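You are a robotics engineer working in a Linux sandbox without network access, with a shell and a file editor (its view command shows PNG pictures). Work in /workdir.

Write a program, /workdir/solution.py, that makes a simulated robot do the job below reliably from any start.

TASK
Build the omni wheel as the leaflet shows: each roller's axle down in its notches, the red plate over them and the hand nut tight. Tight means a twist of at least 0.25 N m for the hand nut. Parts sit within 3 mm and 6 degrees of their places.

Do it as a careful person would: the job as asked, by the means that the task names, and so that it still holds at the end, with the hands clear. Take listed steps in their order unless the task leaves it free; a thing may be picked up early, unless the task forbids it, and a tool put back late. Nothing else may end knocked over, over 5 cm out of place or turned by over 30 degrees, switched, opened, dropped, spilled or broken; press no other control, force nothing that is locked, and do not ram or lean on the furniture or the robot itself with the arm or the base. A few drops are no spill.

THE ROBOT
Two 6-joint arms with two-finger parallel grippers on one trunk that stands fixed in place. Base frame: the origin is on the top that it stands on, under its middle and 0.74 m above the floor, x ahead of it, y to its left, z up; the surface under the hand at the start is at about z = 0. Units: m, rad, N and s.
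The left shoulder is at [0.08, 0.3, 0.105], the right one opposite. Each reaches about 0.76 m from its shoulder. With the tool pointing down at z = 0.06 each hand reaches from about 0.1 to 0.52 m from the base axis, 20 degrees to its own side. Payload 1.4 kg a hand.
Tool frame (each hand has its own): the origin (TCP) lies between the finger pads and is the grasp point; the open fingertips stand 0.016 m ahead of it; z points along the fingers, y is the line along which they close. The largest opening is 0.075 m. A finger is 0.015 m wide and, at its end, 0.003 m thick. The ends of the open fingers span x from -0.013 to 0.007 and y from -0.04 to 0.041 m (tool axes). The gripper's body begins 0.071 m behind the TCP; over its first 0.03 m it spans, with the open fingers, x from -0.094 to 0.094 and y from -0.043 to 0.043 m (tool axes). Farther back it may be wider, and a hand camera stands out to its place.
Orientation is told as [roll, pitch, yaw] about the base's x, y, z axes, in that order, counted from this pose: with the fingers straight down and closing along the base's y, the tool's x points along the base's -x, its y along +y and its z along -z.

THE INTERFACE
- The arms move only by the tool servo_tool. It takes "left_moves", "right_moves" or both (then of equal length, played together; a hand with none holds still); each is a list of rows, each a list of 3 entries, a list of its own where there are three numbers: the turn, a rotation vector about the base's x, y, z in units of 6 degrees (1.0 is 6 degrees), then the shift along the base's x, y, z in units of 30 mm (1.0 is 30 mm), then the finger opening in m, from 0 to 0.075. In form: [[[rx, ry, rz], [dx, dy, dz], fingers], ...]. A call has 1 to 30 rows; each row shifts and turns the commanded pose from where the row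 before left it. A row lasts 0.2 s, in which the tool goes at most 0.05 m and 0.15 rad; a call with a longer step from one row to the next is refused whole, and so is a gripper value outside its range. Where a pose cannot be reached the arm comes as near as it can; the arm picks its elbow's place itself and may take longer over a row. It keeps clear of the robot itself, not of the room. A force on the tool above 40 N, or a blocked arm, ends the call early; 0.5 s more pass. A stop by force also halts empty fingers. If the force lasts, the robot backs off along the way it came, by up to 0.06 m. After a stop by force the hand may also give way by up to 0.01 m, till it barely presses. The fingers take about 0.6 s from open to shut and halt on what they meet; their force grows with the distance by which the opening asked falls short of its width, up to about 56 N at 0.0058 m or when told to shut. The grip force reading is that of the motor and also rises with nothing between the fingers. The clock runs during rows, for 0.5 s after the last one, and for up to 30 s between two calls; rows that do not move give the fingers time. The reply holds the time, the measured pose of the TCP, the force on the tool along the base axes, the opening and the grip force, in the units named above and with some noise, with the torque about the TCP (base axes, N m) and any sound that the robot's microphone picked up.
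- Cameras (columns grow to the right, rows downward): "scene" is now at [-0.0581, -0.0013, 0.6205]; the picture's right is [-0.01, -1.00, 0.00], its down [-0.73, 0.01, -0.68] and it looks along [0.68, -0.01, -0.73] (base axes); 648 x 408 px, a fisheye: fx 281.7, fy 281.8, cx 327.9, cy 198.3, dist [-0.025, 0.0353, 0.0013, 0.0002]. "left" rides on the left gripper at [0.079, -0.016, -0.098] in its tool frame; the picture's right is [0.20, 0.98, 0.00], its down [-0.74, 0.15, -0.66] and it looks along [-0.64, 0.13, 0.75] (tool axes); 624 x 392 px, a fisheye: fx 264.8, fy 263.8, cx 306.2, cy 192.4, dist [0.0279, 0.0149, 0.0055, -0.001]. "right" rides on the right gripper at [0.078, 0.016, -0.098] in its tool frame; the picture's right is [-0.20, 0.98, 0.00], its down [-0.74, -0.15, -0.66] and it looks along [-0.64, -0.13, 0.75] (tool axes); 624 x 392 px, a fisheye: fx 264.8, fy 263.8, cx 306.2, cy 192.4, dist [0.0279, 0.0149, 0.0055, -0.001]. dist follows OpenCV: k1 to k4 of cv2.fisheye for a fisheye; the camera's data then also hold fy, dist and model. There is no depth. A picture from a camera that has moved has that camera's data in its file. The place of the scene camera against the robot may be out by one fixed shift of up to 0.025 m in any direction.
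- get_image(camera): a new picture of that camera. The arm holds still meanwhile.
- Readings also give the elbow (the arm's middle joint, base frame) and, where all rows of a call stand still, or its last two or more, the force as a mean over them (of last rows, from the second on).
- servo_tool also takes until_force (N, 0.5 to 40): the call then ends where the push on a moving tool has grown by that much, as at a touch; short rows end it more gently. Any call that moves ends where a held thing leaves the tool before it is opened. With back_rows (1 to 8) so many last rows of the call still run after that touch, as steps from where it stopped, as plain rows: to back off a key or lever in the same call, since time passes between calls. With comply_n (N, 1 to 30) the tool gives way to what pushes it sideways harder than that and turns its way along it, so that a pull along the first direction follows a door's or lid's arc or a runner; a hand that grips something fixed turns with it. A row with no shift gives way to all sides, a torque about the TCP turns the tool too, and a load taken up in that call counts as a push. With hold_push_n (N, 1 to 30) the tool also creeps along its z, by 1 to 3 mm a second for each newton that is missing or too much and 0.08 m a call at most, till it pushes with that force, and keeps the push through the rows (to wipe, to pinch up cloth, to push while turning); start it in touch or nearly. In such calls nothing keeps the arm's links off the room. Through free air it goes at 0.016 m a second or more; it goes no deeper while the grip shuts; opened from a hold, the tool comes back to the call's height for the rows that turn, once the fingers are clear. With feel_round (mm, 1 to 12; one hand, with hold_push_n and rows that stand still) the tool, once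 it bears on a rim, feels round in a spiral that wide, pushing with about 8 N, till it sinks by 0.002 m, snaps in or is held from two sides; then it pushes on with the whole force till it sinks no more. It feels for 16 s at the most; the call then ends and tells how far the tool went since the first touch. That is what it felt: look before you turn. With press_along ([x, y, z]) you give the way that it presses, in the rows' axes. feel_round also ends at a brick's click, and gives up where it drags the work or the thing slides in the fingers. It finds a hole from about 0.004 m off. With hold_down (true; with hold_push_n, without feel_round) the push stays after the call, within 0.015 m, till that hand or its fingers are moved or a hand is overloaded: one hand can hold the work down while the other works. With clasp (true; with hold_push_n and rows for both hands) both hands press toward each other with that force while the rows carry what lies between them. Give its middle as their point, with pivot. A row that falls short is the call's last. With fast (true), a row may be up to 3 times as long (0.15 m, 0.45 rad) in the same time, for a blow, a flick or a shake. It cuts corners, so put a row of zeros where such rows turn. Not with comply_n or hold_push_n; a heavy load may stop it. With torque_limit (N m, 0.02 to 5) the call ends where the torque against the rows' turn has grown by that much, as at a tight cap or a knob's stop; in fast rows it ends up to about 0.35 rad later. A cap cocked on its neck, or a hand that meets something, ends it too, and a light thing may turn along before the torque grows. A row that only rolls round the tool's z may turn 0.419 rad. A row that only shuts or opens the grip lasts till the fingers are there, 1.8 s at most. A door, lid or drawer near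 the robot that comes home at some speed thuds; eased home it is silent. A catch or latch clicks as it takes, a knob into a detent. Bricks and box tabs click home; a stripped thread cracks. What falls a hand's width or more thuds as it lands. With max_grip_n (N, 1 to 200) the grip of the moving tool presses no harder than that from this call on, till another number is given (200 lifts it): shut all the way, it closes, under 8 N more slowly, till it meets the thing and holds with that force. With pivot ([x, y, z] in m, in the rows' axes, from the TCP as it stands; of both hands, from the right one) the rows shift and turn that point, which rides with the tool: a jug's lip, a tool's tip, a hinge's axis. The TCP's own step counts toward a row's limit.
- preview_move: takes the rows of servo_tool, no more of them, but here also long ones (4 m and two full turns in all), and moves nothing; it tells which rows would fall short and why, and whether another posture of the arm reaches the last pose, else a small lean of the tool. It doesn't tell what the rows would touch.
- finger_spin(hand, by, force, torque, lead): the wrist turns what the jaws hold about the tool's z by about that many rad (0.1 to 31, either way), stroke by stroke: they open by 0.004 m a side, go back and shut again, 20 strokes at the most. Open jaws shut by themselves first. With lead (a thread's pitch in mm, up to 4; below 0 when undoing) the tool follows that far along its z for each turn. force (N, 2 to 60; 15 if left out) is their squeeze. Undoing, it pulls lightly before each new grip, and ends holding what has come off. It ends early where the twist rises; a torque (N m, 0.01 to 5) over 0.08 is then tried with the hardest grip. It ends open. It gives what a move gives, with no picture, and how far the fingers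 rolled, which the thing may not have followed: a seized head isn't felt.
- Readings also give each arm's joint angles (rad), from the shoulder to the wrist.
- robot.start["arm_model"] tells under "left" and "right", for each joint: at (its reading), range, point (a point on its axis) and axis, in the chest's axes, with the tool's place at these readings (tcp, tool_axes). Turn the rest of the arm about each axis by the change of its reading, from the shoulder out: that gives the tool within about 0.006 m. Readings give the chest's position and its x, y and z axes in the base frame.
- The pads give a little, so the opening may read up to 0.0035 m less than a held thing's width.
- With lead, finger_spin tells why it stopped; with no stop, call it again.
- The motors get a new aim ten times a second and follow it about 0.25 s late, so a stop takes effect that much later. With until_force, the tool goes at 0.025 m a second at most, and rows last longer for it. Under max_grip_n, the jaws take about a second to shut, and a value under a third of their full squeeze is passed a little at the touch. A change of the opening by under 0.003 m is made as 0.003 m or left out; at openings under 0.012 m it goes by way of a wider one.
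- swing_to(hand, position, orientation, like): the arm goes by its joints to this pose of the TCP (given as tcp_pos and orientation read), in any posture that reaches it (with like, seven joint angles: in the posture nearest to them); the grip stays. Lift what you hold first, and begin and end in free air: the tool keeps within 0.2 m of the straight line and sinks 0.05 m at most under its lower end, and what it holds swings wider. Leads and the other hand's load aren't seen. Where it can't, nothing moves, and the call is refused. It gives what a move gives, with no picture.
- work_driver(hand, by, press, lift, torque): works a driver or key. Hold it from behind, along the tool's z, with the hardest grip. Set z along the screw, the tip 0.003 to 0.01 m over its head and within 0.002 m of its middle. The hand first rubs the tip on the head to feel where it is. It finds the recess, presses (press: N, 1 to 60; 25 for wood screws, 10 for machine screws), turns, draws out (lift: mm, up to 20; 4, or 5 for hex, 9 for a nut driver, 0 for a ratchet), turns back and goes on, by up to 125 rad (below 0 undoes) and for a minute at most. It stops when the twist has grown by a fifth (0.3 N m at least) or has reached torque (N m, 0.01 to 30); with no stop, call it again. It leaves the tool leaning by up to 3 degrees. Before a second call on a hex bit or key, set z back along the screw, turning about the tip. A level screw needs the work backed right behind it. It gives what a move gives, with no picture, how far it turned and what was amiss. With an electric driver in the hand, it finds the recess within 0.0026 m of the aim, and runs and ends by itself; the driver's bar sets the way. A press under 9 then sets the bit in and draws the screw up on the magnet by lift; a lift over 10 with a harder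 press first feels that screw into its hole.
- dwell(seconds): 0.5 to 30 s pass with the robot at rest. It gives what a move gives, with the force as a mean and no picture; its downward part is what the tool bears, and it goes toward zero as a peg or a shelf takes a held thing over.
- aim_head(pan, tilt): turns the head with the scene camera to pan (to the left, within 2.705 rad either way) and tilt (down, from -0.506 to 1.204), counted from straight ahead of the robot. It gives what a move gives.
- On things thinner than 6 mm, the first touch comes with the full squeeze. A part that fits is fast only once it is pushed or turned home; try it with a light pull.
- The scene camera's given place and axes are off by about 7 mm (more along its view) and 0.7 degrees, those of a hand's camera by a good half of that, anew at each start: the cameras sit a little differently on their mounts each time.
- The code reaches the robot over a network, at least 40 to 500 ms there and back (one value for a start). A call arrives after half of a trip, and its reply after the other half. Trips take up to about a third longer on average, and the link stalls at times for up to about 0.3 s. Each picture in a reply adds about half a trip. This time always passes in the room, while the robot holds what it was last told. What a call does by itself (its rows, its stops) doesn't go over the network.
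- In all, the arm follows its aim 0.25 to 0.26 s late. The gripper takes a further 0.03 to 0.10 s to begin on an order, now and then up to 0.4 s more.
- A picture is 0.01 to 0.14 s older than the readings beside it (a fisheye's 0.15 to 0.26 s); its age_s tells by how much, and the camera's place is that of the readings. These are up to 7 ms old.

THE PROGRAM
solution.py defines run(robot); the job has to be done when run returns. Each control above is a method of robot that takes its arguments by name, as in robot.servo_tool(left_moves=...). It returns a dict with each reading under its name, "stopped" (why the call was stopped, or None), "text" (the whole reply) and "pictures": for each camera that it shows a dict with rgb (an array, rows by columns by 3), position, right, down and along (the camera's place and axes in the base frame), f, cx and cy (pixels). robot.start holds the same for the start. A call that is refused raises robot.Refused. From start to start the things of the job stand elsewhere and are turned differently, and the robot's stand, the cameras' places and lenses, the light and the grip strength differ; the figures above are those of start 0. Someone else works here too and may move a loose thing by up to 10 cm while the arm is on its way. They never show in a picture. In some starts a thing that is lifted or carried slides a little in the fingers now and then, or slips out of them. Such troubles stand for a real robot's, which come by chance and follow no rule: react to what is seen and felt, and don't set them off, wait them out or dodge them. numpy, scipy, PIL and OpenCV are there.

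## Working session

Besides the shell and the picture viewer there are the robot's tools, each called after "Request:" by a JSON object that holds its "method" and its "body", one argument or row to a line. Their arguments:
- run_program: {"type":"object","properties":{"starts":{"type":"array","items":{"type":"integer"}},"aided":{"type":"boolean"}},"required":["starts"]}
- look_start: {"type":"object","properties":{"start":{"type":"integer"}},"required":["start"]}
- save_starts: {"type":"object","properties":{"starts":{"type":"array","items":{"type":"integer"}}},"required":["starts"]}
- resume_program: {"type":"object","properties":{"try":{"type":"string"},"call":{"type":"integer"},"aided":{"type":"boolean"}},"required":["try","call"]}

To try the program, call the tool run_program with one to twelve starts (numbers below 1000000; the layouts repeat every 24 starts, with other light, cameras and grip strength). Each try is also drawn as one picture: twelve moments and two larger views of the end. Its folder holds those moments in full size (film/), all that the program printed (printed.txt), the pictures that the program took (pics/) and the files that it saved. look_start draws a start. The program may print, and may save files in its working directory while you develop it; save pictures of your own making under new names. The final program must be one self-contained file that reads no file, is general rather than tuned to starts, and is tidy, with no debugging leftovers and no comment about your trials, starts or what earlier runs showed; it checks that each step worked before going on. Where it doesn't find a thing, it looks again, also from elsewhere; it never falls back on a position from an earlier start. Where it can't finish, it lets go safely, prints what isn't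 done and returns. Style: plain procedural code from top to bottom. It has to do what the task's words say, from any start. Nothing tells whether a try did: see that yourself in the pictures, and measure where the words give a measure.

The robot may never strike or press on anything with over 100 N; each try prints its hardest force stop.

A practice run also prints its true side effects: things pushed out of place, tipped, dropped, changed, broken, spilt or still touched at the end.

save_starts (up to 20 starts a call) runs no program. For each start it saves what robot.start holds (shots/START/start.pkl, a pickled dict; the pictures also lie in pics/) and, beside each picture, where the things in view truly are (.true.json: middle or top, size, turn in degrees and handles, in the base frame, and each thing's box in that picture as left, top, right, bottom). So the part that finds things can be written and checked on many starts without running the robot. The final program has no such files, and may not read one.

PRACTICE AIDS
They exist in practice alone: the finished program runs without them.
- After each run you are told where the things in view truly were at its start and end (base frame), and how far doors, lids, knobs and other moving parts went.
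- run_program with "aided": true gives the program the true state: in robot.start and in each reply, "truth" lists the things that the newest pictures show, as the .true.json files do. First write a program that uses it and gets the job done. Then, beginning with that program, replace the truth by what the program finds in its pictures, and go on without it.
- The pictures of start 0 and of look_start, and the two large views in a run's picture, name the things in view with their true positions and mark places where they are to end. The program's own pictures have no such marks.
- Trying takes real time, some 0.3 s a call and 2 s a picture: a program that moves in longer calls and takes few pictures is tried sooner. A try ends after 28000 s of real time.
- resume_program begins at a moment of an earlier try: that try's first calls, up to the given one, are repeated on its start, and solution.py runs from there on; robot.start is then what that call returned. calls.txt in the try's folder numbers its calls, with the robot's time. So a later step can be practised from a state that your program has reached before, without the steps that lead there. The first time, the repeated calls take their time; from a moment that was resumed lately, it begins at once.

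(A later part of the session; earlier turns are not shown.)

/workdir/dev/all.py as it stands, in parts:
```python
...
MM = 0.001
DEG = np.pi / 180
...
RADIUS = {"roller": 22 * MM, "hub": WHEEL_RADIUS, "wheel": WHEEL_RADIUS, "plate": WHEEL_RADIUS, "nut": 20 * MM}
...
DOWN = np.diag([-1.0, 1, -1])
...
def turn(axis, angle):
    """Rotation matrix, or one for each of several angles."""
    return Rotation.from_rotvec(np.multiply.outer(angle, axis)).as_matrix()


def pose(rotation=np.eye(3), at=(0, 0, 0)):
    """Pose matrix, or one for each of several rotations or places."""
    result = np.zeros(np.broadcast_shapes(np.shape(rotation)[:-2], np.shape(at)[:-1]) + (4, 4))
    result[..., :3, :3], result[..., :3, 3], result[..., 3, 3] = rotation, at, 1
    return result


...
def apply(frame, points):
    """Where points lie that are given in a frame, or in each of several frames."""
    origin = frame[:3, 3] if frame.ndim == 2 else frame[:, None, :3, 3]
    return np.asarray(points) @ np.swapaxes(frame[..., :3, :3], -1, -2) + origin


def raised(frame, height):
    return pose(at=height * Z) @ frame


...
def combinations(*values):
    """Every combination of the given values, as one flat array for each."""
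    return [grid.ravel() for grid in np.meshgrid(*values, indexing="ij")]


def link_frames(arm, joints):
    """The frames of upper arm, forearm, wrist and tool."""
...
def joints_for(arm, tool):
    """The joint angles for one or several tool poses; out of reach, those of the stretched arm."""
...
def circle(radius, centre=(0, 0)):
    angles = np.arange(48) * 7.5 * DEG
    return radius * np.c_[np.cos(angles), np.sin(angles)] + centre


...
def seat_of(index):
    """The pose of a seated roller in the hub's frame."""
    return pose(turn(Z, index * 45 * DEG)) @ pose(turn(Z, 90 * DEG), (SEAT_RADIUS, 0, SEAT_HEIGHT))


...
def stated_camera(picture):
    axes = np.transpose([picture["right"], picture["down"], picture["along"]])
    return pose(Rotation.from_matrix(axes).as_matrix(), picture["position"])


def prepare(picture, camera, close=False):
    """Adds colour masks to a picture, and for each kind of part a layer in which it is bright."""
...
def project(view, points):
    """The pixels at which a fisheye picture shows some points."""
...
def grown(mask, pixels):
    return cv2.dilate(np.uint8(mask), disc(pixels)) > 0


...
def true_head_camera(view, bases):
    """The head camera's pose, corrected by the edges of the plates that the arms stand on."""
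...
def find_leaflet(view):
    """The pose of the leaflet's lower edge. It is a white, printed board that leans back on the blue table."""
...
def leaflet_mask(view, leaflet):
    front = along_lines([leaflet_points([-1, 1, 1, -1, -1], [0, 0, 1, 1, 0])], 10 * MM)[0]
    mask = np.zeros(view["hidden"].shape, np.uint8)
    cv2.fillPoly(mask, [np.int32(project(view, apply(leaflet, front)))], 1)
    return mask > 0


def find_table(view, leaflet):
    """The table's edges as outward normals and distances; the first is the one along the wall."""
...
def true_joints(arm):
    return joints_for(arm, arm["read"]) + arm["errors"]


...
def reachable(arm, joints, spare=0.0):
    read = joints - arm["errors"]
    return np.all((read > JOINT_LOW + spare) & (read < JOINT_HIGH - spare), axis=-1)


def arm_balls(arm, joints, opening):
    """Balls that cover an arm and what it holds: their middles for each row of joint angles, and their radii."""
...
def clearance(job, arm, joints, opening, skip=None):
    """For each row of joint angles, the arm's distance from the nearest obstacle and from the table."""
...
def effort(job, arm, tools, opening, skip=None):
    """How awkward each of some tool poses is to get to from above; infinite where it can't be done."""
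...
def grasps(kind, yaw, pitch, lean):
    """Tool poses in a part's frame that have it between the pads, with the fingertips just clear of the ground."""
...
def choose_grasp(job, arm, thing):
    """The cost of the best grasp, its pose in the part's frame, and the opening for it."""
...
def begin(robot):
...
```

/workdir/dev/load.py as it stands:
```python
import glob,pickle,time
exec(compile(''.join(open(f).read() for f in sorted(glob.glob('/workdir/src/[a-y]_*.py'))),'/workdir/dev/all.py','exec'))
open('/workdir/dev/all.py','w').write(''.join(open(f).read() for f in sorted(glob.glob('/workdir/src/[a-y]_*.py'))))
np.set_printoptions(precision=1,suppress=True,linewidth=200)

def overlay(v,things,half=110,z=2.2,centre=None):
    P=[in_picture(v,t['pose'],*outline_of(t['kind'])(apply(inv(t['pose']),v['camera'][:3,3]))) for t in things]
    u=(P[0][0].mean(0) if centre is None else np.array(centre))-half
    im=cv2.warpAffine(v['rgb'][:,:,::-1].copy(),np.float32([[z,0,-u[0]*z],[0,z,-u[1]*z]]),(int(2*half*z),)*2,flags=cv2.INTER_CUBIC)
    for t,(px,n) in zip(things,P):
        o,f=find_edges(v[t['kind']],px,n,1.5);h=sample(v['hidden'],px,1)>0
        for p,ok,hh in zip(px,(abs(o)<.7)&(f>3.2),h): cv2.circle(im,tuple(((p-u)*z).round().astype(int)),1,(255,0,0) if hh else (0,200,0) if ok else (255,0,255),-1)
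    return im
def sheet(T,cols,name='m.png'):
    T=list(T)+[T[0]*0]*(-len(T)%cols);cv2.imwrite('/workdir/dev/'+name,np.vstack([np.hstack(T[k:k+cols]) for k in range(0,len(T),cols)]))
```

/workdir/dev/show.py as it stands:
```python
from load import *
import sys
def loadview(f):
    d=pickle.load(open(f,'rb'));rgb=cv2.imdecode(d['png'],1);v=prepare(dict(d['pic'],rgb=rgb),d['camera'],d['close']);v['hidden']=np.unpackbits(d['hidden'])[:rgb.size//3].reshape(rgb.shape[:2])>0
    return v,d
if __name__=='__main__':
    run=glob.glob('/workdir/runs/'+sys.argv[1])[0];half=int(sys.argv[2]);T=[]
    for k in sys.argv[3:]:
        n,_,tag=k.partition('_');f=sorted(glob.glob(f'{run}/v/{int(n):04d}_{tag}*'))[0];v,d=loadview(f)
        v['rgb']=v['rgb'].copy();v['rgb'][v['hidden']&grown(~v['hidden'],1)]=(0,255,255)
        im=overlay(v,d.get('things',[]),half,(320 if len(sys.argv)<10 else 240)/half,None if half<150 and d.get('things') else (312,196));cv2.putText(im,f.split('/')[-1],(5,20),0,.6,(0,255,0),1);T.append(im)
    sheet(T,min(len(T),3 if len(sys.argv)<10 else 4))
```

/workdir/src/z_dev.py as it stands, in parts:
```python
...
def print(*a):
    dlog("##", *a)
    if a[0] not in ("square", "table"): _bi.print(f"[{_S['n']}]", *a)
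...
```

View /workdir/dev/lay.png

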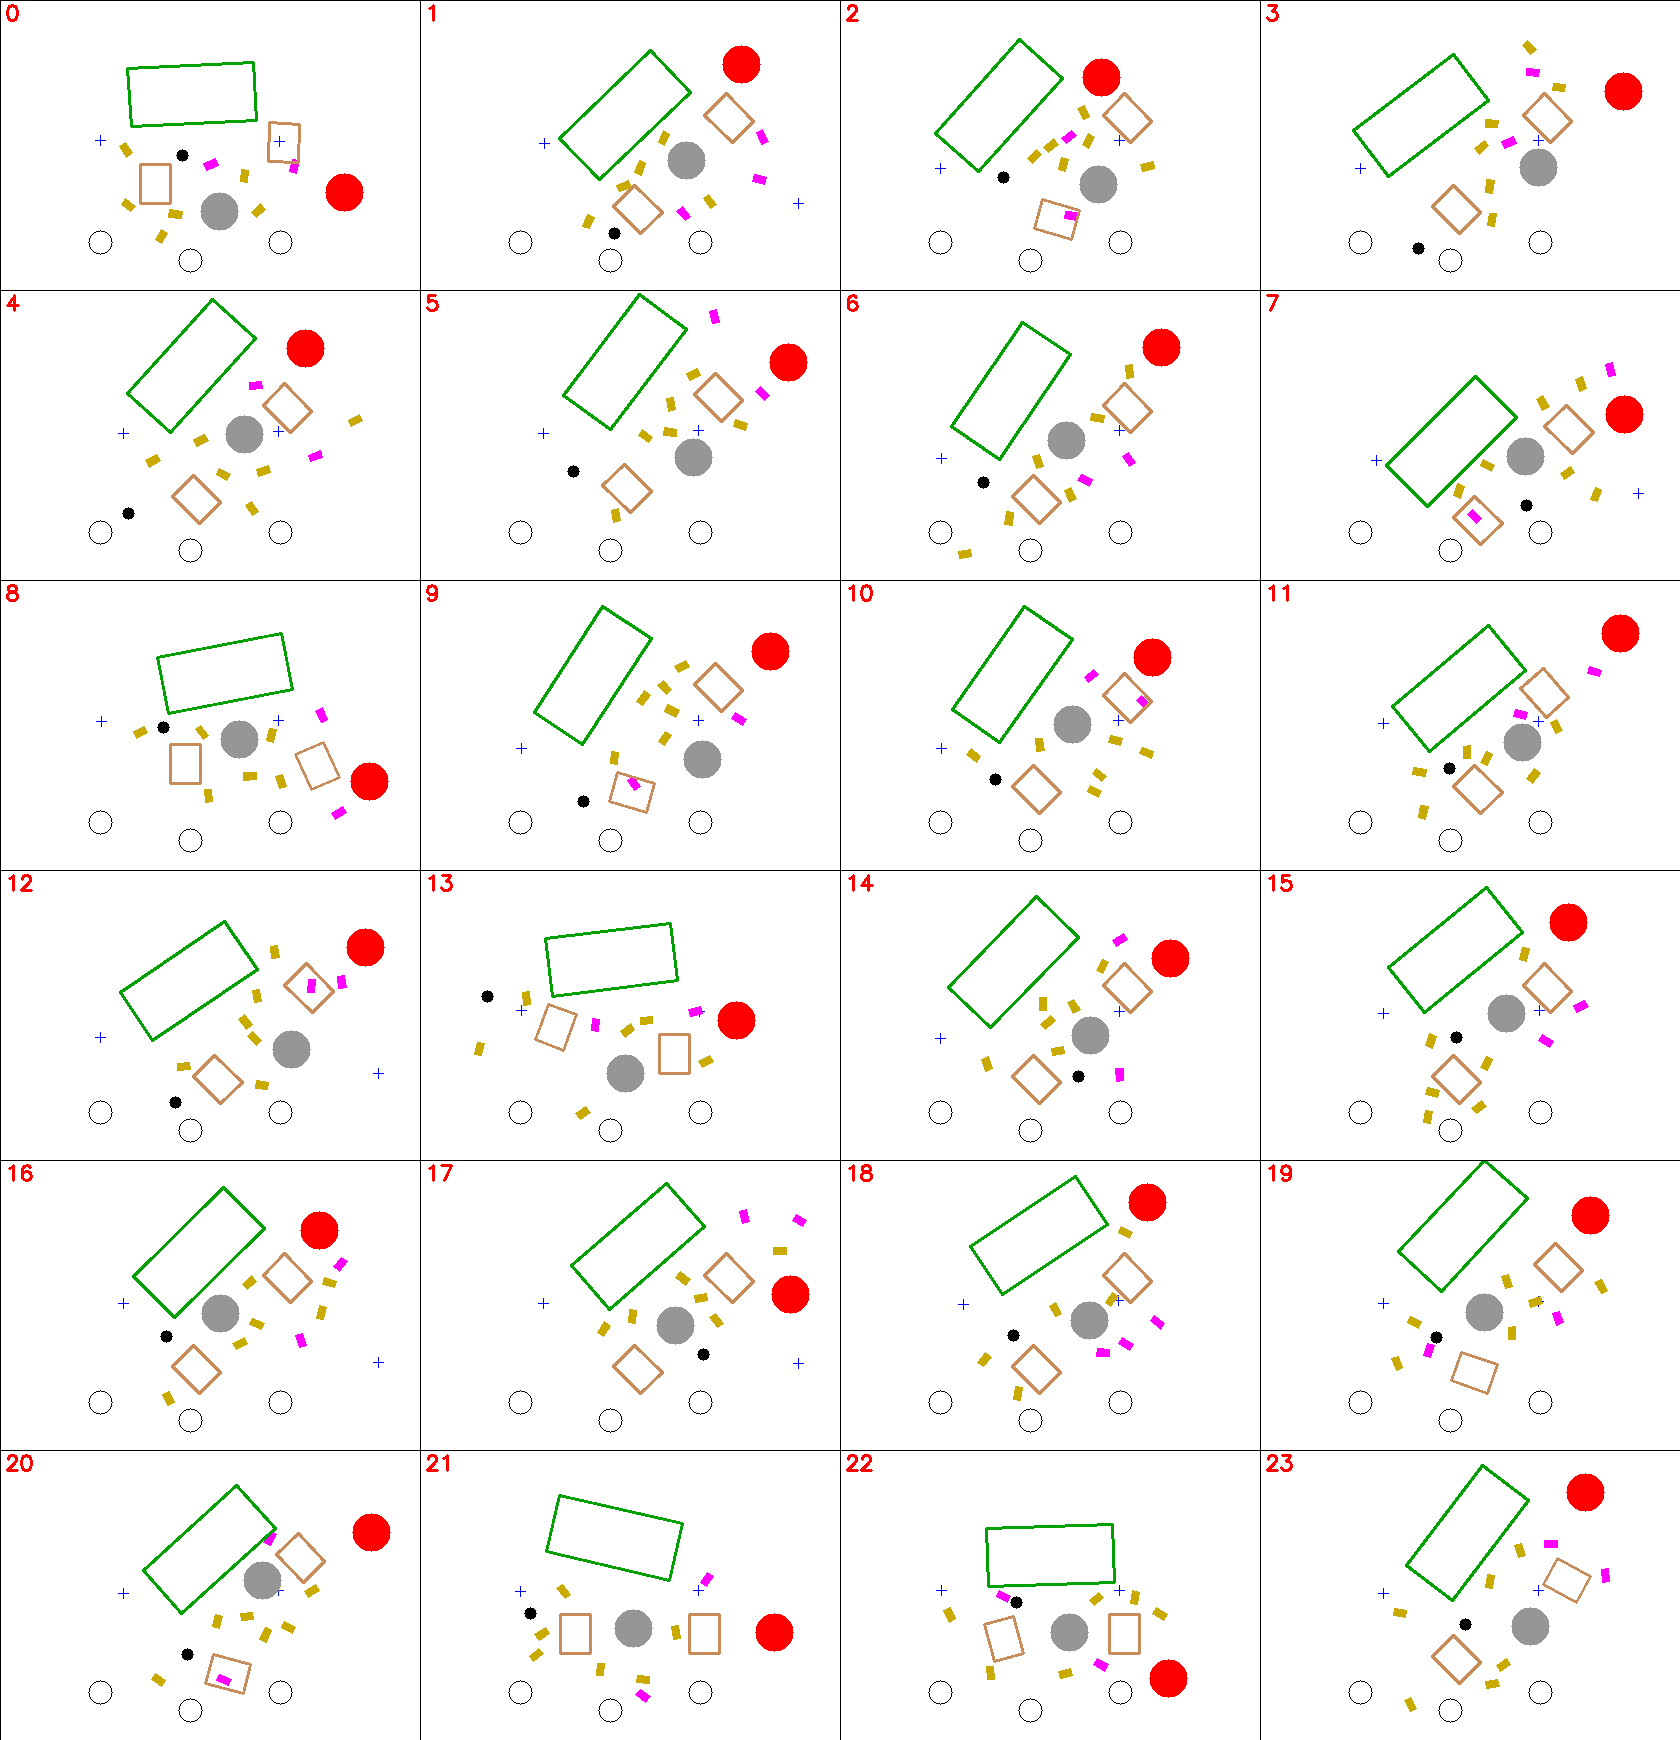

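```bash
cd /workdir/dev; cat > t_plan.py <<'EOF'
from load import *
import os,builtins
LY=pickle.load(open('layouts.pkl','rb'));B=[np.array([.06,.3,0]),np.array([.06,-.3,0])]
if not os.path.exists('leaf.pkl'):
    LF={}
    for s in range(24):
        c=pickle.load(open(f'../shots/{s}/start.pkl','rb'))['pictures']['scene'];v=prepare(c,stated_camera(c));v['camera']=true_head_camera(v,B)
        L=find_leaflet(v);v['hidden']=leaflet_mask(v,L);LF[s]=(L,find_table(v,L))
    pickle.dump(LF,open('leaf.pkl','wb'))
LF=pickle.load(open('leaf.pkl','rb'))
def fake(s):
    job=begin(None);job['leaflet'],job['edges']=LF[s]
    for a in job['arms']: a.update(read=pose(turn(Z,70*DEG*a['side']),a['base'])@pose(DOWN,(.25,0,.1)),width=.075)
    for t in LY[s]:
        k=t['name'].split()[-1]
        if k in RADIUS:
            th=dict(kind=k,pose=pose(turn(Z,t['yaw']*DEG),[*t['centre'][:2],t['centre'][2] if k=='roller' else 0]),fit=1,seen=1)
            if k=='hub': job['wheel']=th
            else: job['things'].append(th)
    job['builder']=job['arms'][1];return job
def seats(job):
    arm=job['builder'];hold=grasps('roller',*np.zeros((3,1)))[0];arm['held']=dict(kind='roller',pose=inv(hold))
    index, flip, lean = combinations(np.arange(8), [0, np.pi], np.array([0, -10, 10, -18, 18]) * DEG)
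    tools=job['wheel']['pose']@seat_of(index) @ pose(turn(Z, flip) @ turn(X, lean))@hold
    c=(abs(lean)/(6*DEG)+effort(dict(job,things=[]),arm,tools,.03,job['wheel'])).reshape(8,-1).min(1);arm['held']=None;return c
def nutrange(job):
    arm=job['builder'];tools=raised(job['wheel']['pose'],.035)@grasps('nut',*combinations(np.arange(72)*5*DEG,[0],[0]))
    j=joints_for(arm,tools);ok=reachable(arm,j,.15)&(clearance(dict(job,things=[]),arm,j,.054,job['wheel'])[0]>.015)
    return 5*max(len(x) for x in ''.join('01'[int(o)] for o in np.r_[ok,ok]).split('0'))
if __name__=='__main__':
  rng=np.random.default_rng(0)
  for s in range(24):
    job=fake(s);c=seats(job);n=nutrange(job)
    g=[(t['kind'][0],[choose_grasp(job,a,t)[0] for a in job['arms']]) for t in job['things']]
    P=job['wheel']['pose'];M=[]
    for a in np.arange(12)*30*DEG:
        job['wheel']['pose']=pose(at=turn(Z,a)@X*.09)@P
        ac,bk,_=apply(inv(job['leaflet']),job['wheel']['pose'][:3,3])
        if abs(ac)<.27 and bk>-.07: continue
        M.append((seats(job).max(),nutrange(job)))
    M=np.array(M)
    print(s,'seat',round(c.max(),1),'nut',n,'| moved',np.sort(M[:,0])[-3:],M[:,1].min(),'|',*[f"{k}{'LR'[int(v[1]<v[0]+5)]}{min(v[0]+5,v[1]):.0f}" for k,v in g])
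EOF
python t_plan.py | grep -v ^table
```

```text
0 seat 0.8 nut 240 | moved [inf inf inf] 0.0 | rR2 rR1 rR3 rR1 rR1 rR0 rR0 rR0 pR0 nR0
1 seat 0.4 nut 230 | moved [2.  2.2 2.2] 225.0 | rR1 rR1 rR0 rR0 rR5 rR2 rR0 rR0 pR3 nR3
2 seat 0.6 nut 240 | moved [inf inf inf] 30.0 | rR1 rR1 rR1 rR1 rR0 rR1 rR1 rR1 pR2 nR1
3 seat 0.3 nut 235 | moved [3.6 3.9 4.1] 105.0 | rR0 rR0 rR1 rR0 rR8 rR2 rR7 rR1 pR2 nR2
4 seat 0.4 nut 230 | moved [2.2 inf inf] 65.0 | rR2 rR0 rR2 rR0 rR0 rR1 rR0 rR2 pR3 nR3
5 seat 0.3 nut 235 | moved [2.2 4.2 inf] 105.0 | rR1 rR0 rR2 rR1 rR0 rR2 rLinf rR2 pR3 nR1
6 seat 0.4 nut 230 | moved [2.1 2.6 6.3] 65.0 | rR1 rR1 rL6 rR1 rR1 rR2 rR0 rR1 pR3 nR1
7 seat 0.4 nut 235 | moved [ 1.4  3.6 10.7] 115.0 | rR1 rR1 rR0 rR1 rR2 rR0 rR1 rR3 pR1 nR1
8 seat 0.4 nut 235 | moved [0.5 0.5 0.6] 230.0 | rR1 rR3 rR2 rR1 rR2 rR0 rR1 rR0 pR0 nR2
9 seat 0.5 nut 240 | moved [inf inf inf] 40.0 | rR0 rR0 rR0 rR1 rR2 rR1 rR1 rR0 pR3 nR1
10 seat 0.5 nut 225 | moved [8.1 inf inf] 35.0 | rR2 rR1 rR2 rR1 rR0 rR0 rR2 rR0 pR2 nR1
11 seat 0.4 nut 235 | moved [1.3 2.2 3.3] 230.0 | rR1 rR1 rR1 rR1 rR1 rR0 rR5 rR2 pLinf nR0
12 seat 0.3 nut 240 | moved [inf inf inf] 70.0 | rR0 rR2 rR1 rR0 rR1 rR2 rR1 rR1 pR3 nR1
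13 seat 2.0 nut 235 | moved [10.8  inf  inf] 15.0 | rL5 rR1 rL5 rR3 rR0 rR1 rR1 rR0 pR0 nL5
14 seat 0.4 nut 235 | moved [0.6 0.6 3.6] 230.0 | rR1 rR1 rR1 rR1 rR0 rR1 rR2 rR3 pR2 nR0
15 seat 0.4 nut 230 | moved [2.4 2.5 inf] 65.0 | rR1 rR9 rR1 rR2 rR0 rR2 rR0 rR0 pR3 nR0
16 seat 0.7 nut 225 | moved [0.5 5.  5.9] 230.0 | rR0 rR1 rR3 rR0 rR0 rR1 rR0 rR2 pR2 nR1
17 seat 0.4 nut 230 | moved [0.7 1.  3.8] 230.0 | rR1 rR1 rR0 rR0 rR0 rR4 rR19 rR3 pR1 nR0
18 seat 0.4 nut 230 | moved [0.5 0.5 0.6] 230.0 | rR1 rR1 rR1 rR0 rR1 rR4 rR0 rR0 pR4 nR0
19 seat 0.5 nut 230 | moved [2.2 2.7 8.4] 55.0 | rR1 rR2 rR2 rR0 rR0 rR1 rR0 rR0 pR3 nR1
20 seat 0.6 nut 230 | moved [0.4 2.1 2.9] 230.0 | rR0 rR0 rR1 rR3 rR0 rR0 rR0 rR8 pR3 nR0
21 seat 0.5 nut 230 | moved [1.  1.4 1.5] 225.0 | rR3 rR3 rR2 rR1 rR1 rR0 rR0 rR2 pR0 nR4
22 seat 0.4 nut 235 | moved [2.4 3.9 7.8] 120.0 | rR1 rR4 rR2 rR1 rR1 rR0 rR0 rR6 pR0 nR1
23 seat 0.4 nut 240 | moved [inf inf inf] 80.0 | rR2 rR1 rR1 rR3 rR1 rR1 rR1 rR2 pR4 nR0
```

```bash
cd /workdir; grep survey runs/014_start21/dbg.txt | grep -m1 "n1.00.488" | cut -c1-60; grep "survey\|seats" runs/014_start13/dbg.txt | sed -n '7,14p' | sed 's/ n0\.[0-9]*\[[^]]*\]//g' | cut -c1-260; cd dev; N=$(grep survey ../runs/014_start21/dbg.txt | grep -m1 "n1.00.488" | sed 's/\].*//;s/\[//'); python - <<EOF
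from show import *
v,d=loadview(glob.glob('/workdir/runs/014_start21/v/%04d_survey*'%$N)[0]);v['rgb']=v['rgb'].copy();v['rgb'][v['hidden']&grown(~v['hidden'],1)]=(0,255,255)
cv2.imwrite('m.png',overlay(v,d['things'],200,2.6,(300,200)))
EOF
```

```text
[116] survey h0.98[268. -84.] n1.00[326. 266.] n1.00[488.  4
[22] survey h1.00[212.  29.] r0.96[56. 91.] r0.94[442. 280.] r0.85[273. 436.] p0.95[ 367. -425.] r1.00[335. -59.] r0.99[ 229. -321.] r0.98[353.  48.] r0.97[ 369. -124.] r0.65[ 400. -291.]
[46] seats [0 0 0 0 0 1 0 0] 0:- 5:1.00/0.4 6:- 7:-
[47] survey h0.99[213.  28.] r1.00[442. 281.] r1.00[57. 91.] r0.94[ 230. -322.] r0.84[273. 435.] p0.95[ 367. -425.] r0.98[353.  48.] r0.97[ 369. -124.] r0.65[ 400. -291.]
[67] seats [1 0 0 0 0 1 0 0] 0:1.00/0.5 4:- 5:1.00/0.5 6:- 7:-
[68] survey h1.00[211.  27.] p0.94[ 368. -426.] r1.00[56. 91.] r1.00[352.  48.] r0.91[273. 435.] r1.00[442. 281.] r0.94[ 230. -322.] r0.65[ 400. -291.]
[97] survey h0.97[209.  30.] n1.00[450. 410.] p0.97[ 367. -425.] r1.00[442. 281.] r1.00[56. 91.] r1.00[271. 112.] r0.82[273. 435.] r0.94[ 230. -322.] r0.65[ 400. -291.]
[101] seats [1 0 0 0 0 1 0 0] 1:- 2:- 3:- 4:- 5:1.00/0.4
[104] seats [1 0 0 0 0 1 0 0] 0:1.00/0.6 4:- 5:1.00/0.4 6:- 7:-
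```

View /workdir/dev/m.png

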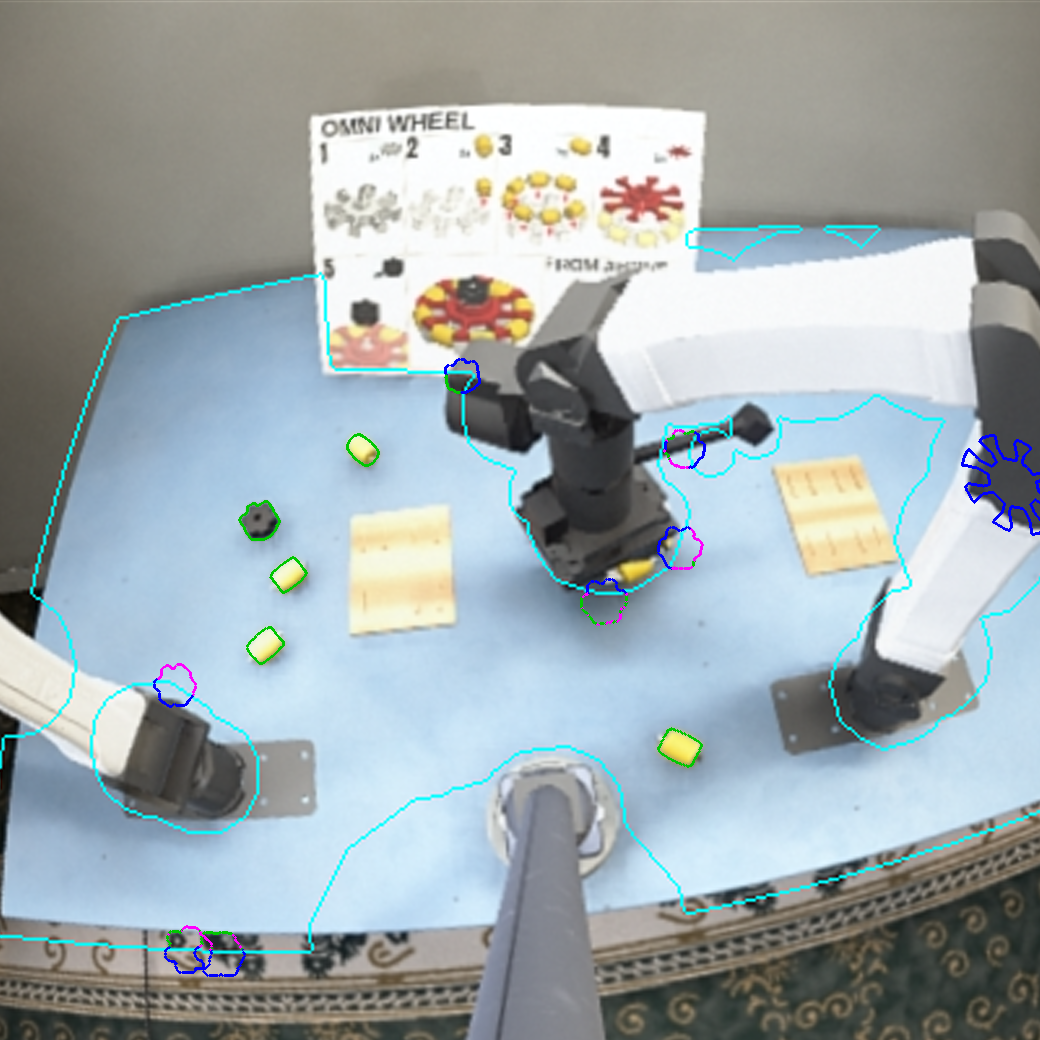

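```bash
cd /workdir/dev; cat > t_arm.py <<'EOF'
from show import *
T=[]
for r in ('014_start21','014_start13','014_start18'):
  for f in sorted(glob.glob(f'../runs/{r}/job*.pkl'))[:5]:
    n=int(f.split('job')[-1][:-4]);g=glob.glob(f'../runs/{r}/v/{n+1:04d}_survey*')
    if not g: continue
    job=pickle.load(open(f,'rb'));v,d=loadview(g[0]);arm=job['builder'];F=link_frames(arm,true_joints(arm))
    z=2.2;u=project(v,apply(F[2],[10*MM,0,-100*MM]))-85
    im=cv2.warpAffine(v['rgb'][:,:,::-1].copy(),np.float32([[z,0,-u[0]*z],[0,z,-u[1]*z]]),(374,374),flags=cv2.INTER_CUBIC)
    for c,rad in zip(*arm_balls(arm,true_joints(arm),arm['width'])):
        if rad>.015: cv2.circle(im,tuple(((project(v,c)-u)*z).round().astype(int)),int(z*v['f']*rad/norm(c-v['camera'][:3,3])),(0,255,255),1)
    for p in ([79,16,-98],[105,21,-128]): cv2.circle(im,tuple(((project(v,apply(F[3],np.array(p)*MM))-u)*z).round().astype(int)),3,(0,0,255),-1)
    cv2.circle(im,tuple(((project(v,apply(F[2],np.array([100,0,-74])*MM))-u)*z).round().astype(int)),3,(0,255,0),-1)
    T.append(im)
sheet(T[:12],4)
EOF
python t_arm.py
```

```text
(no output)
```

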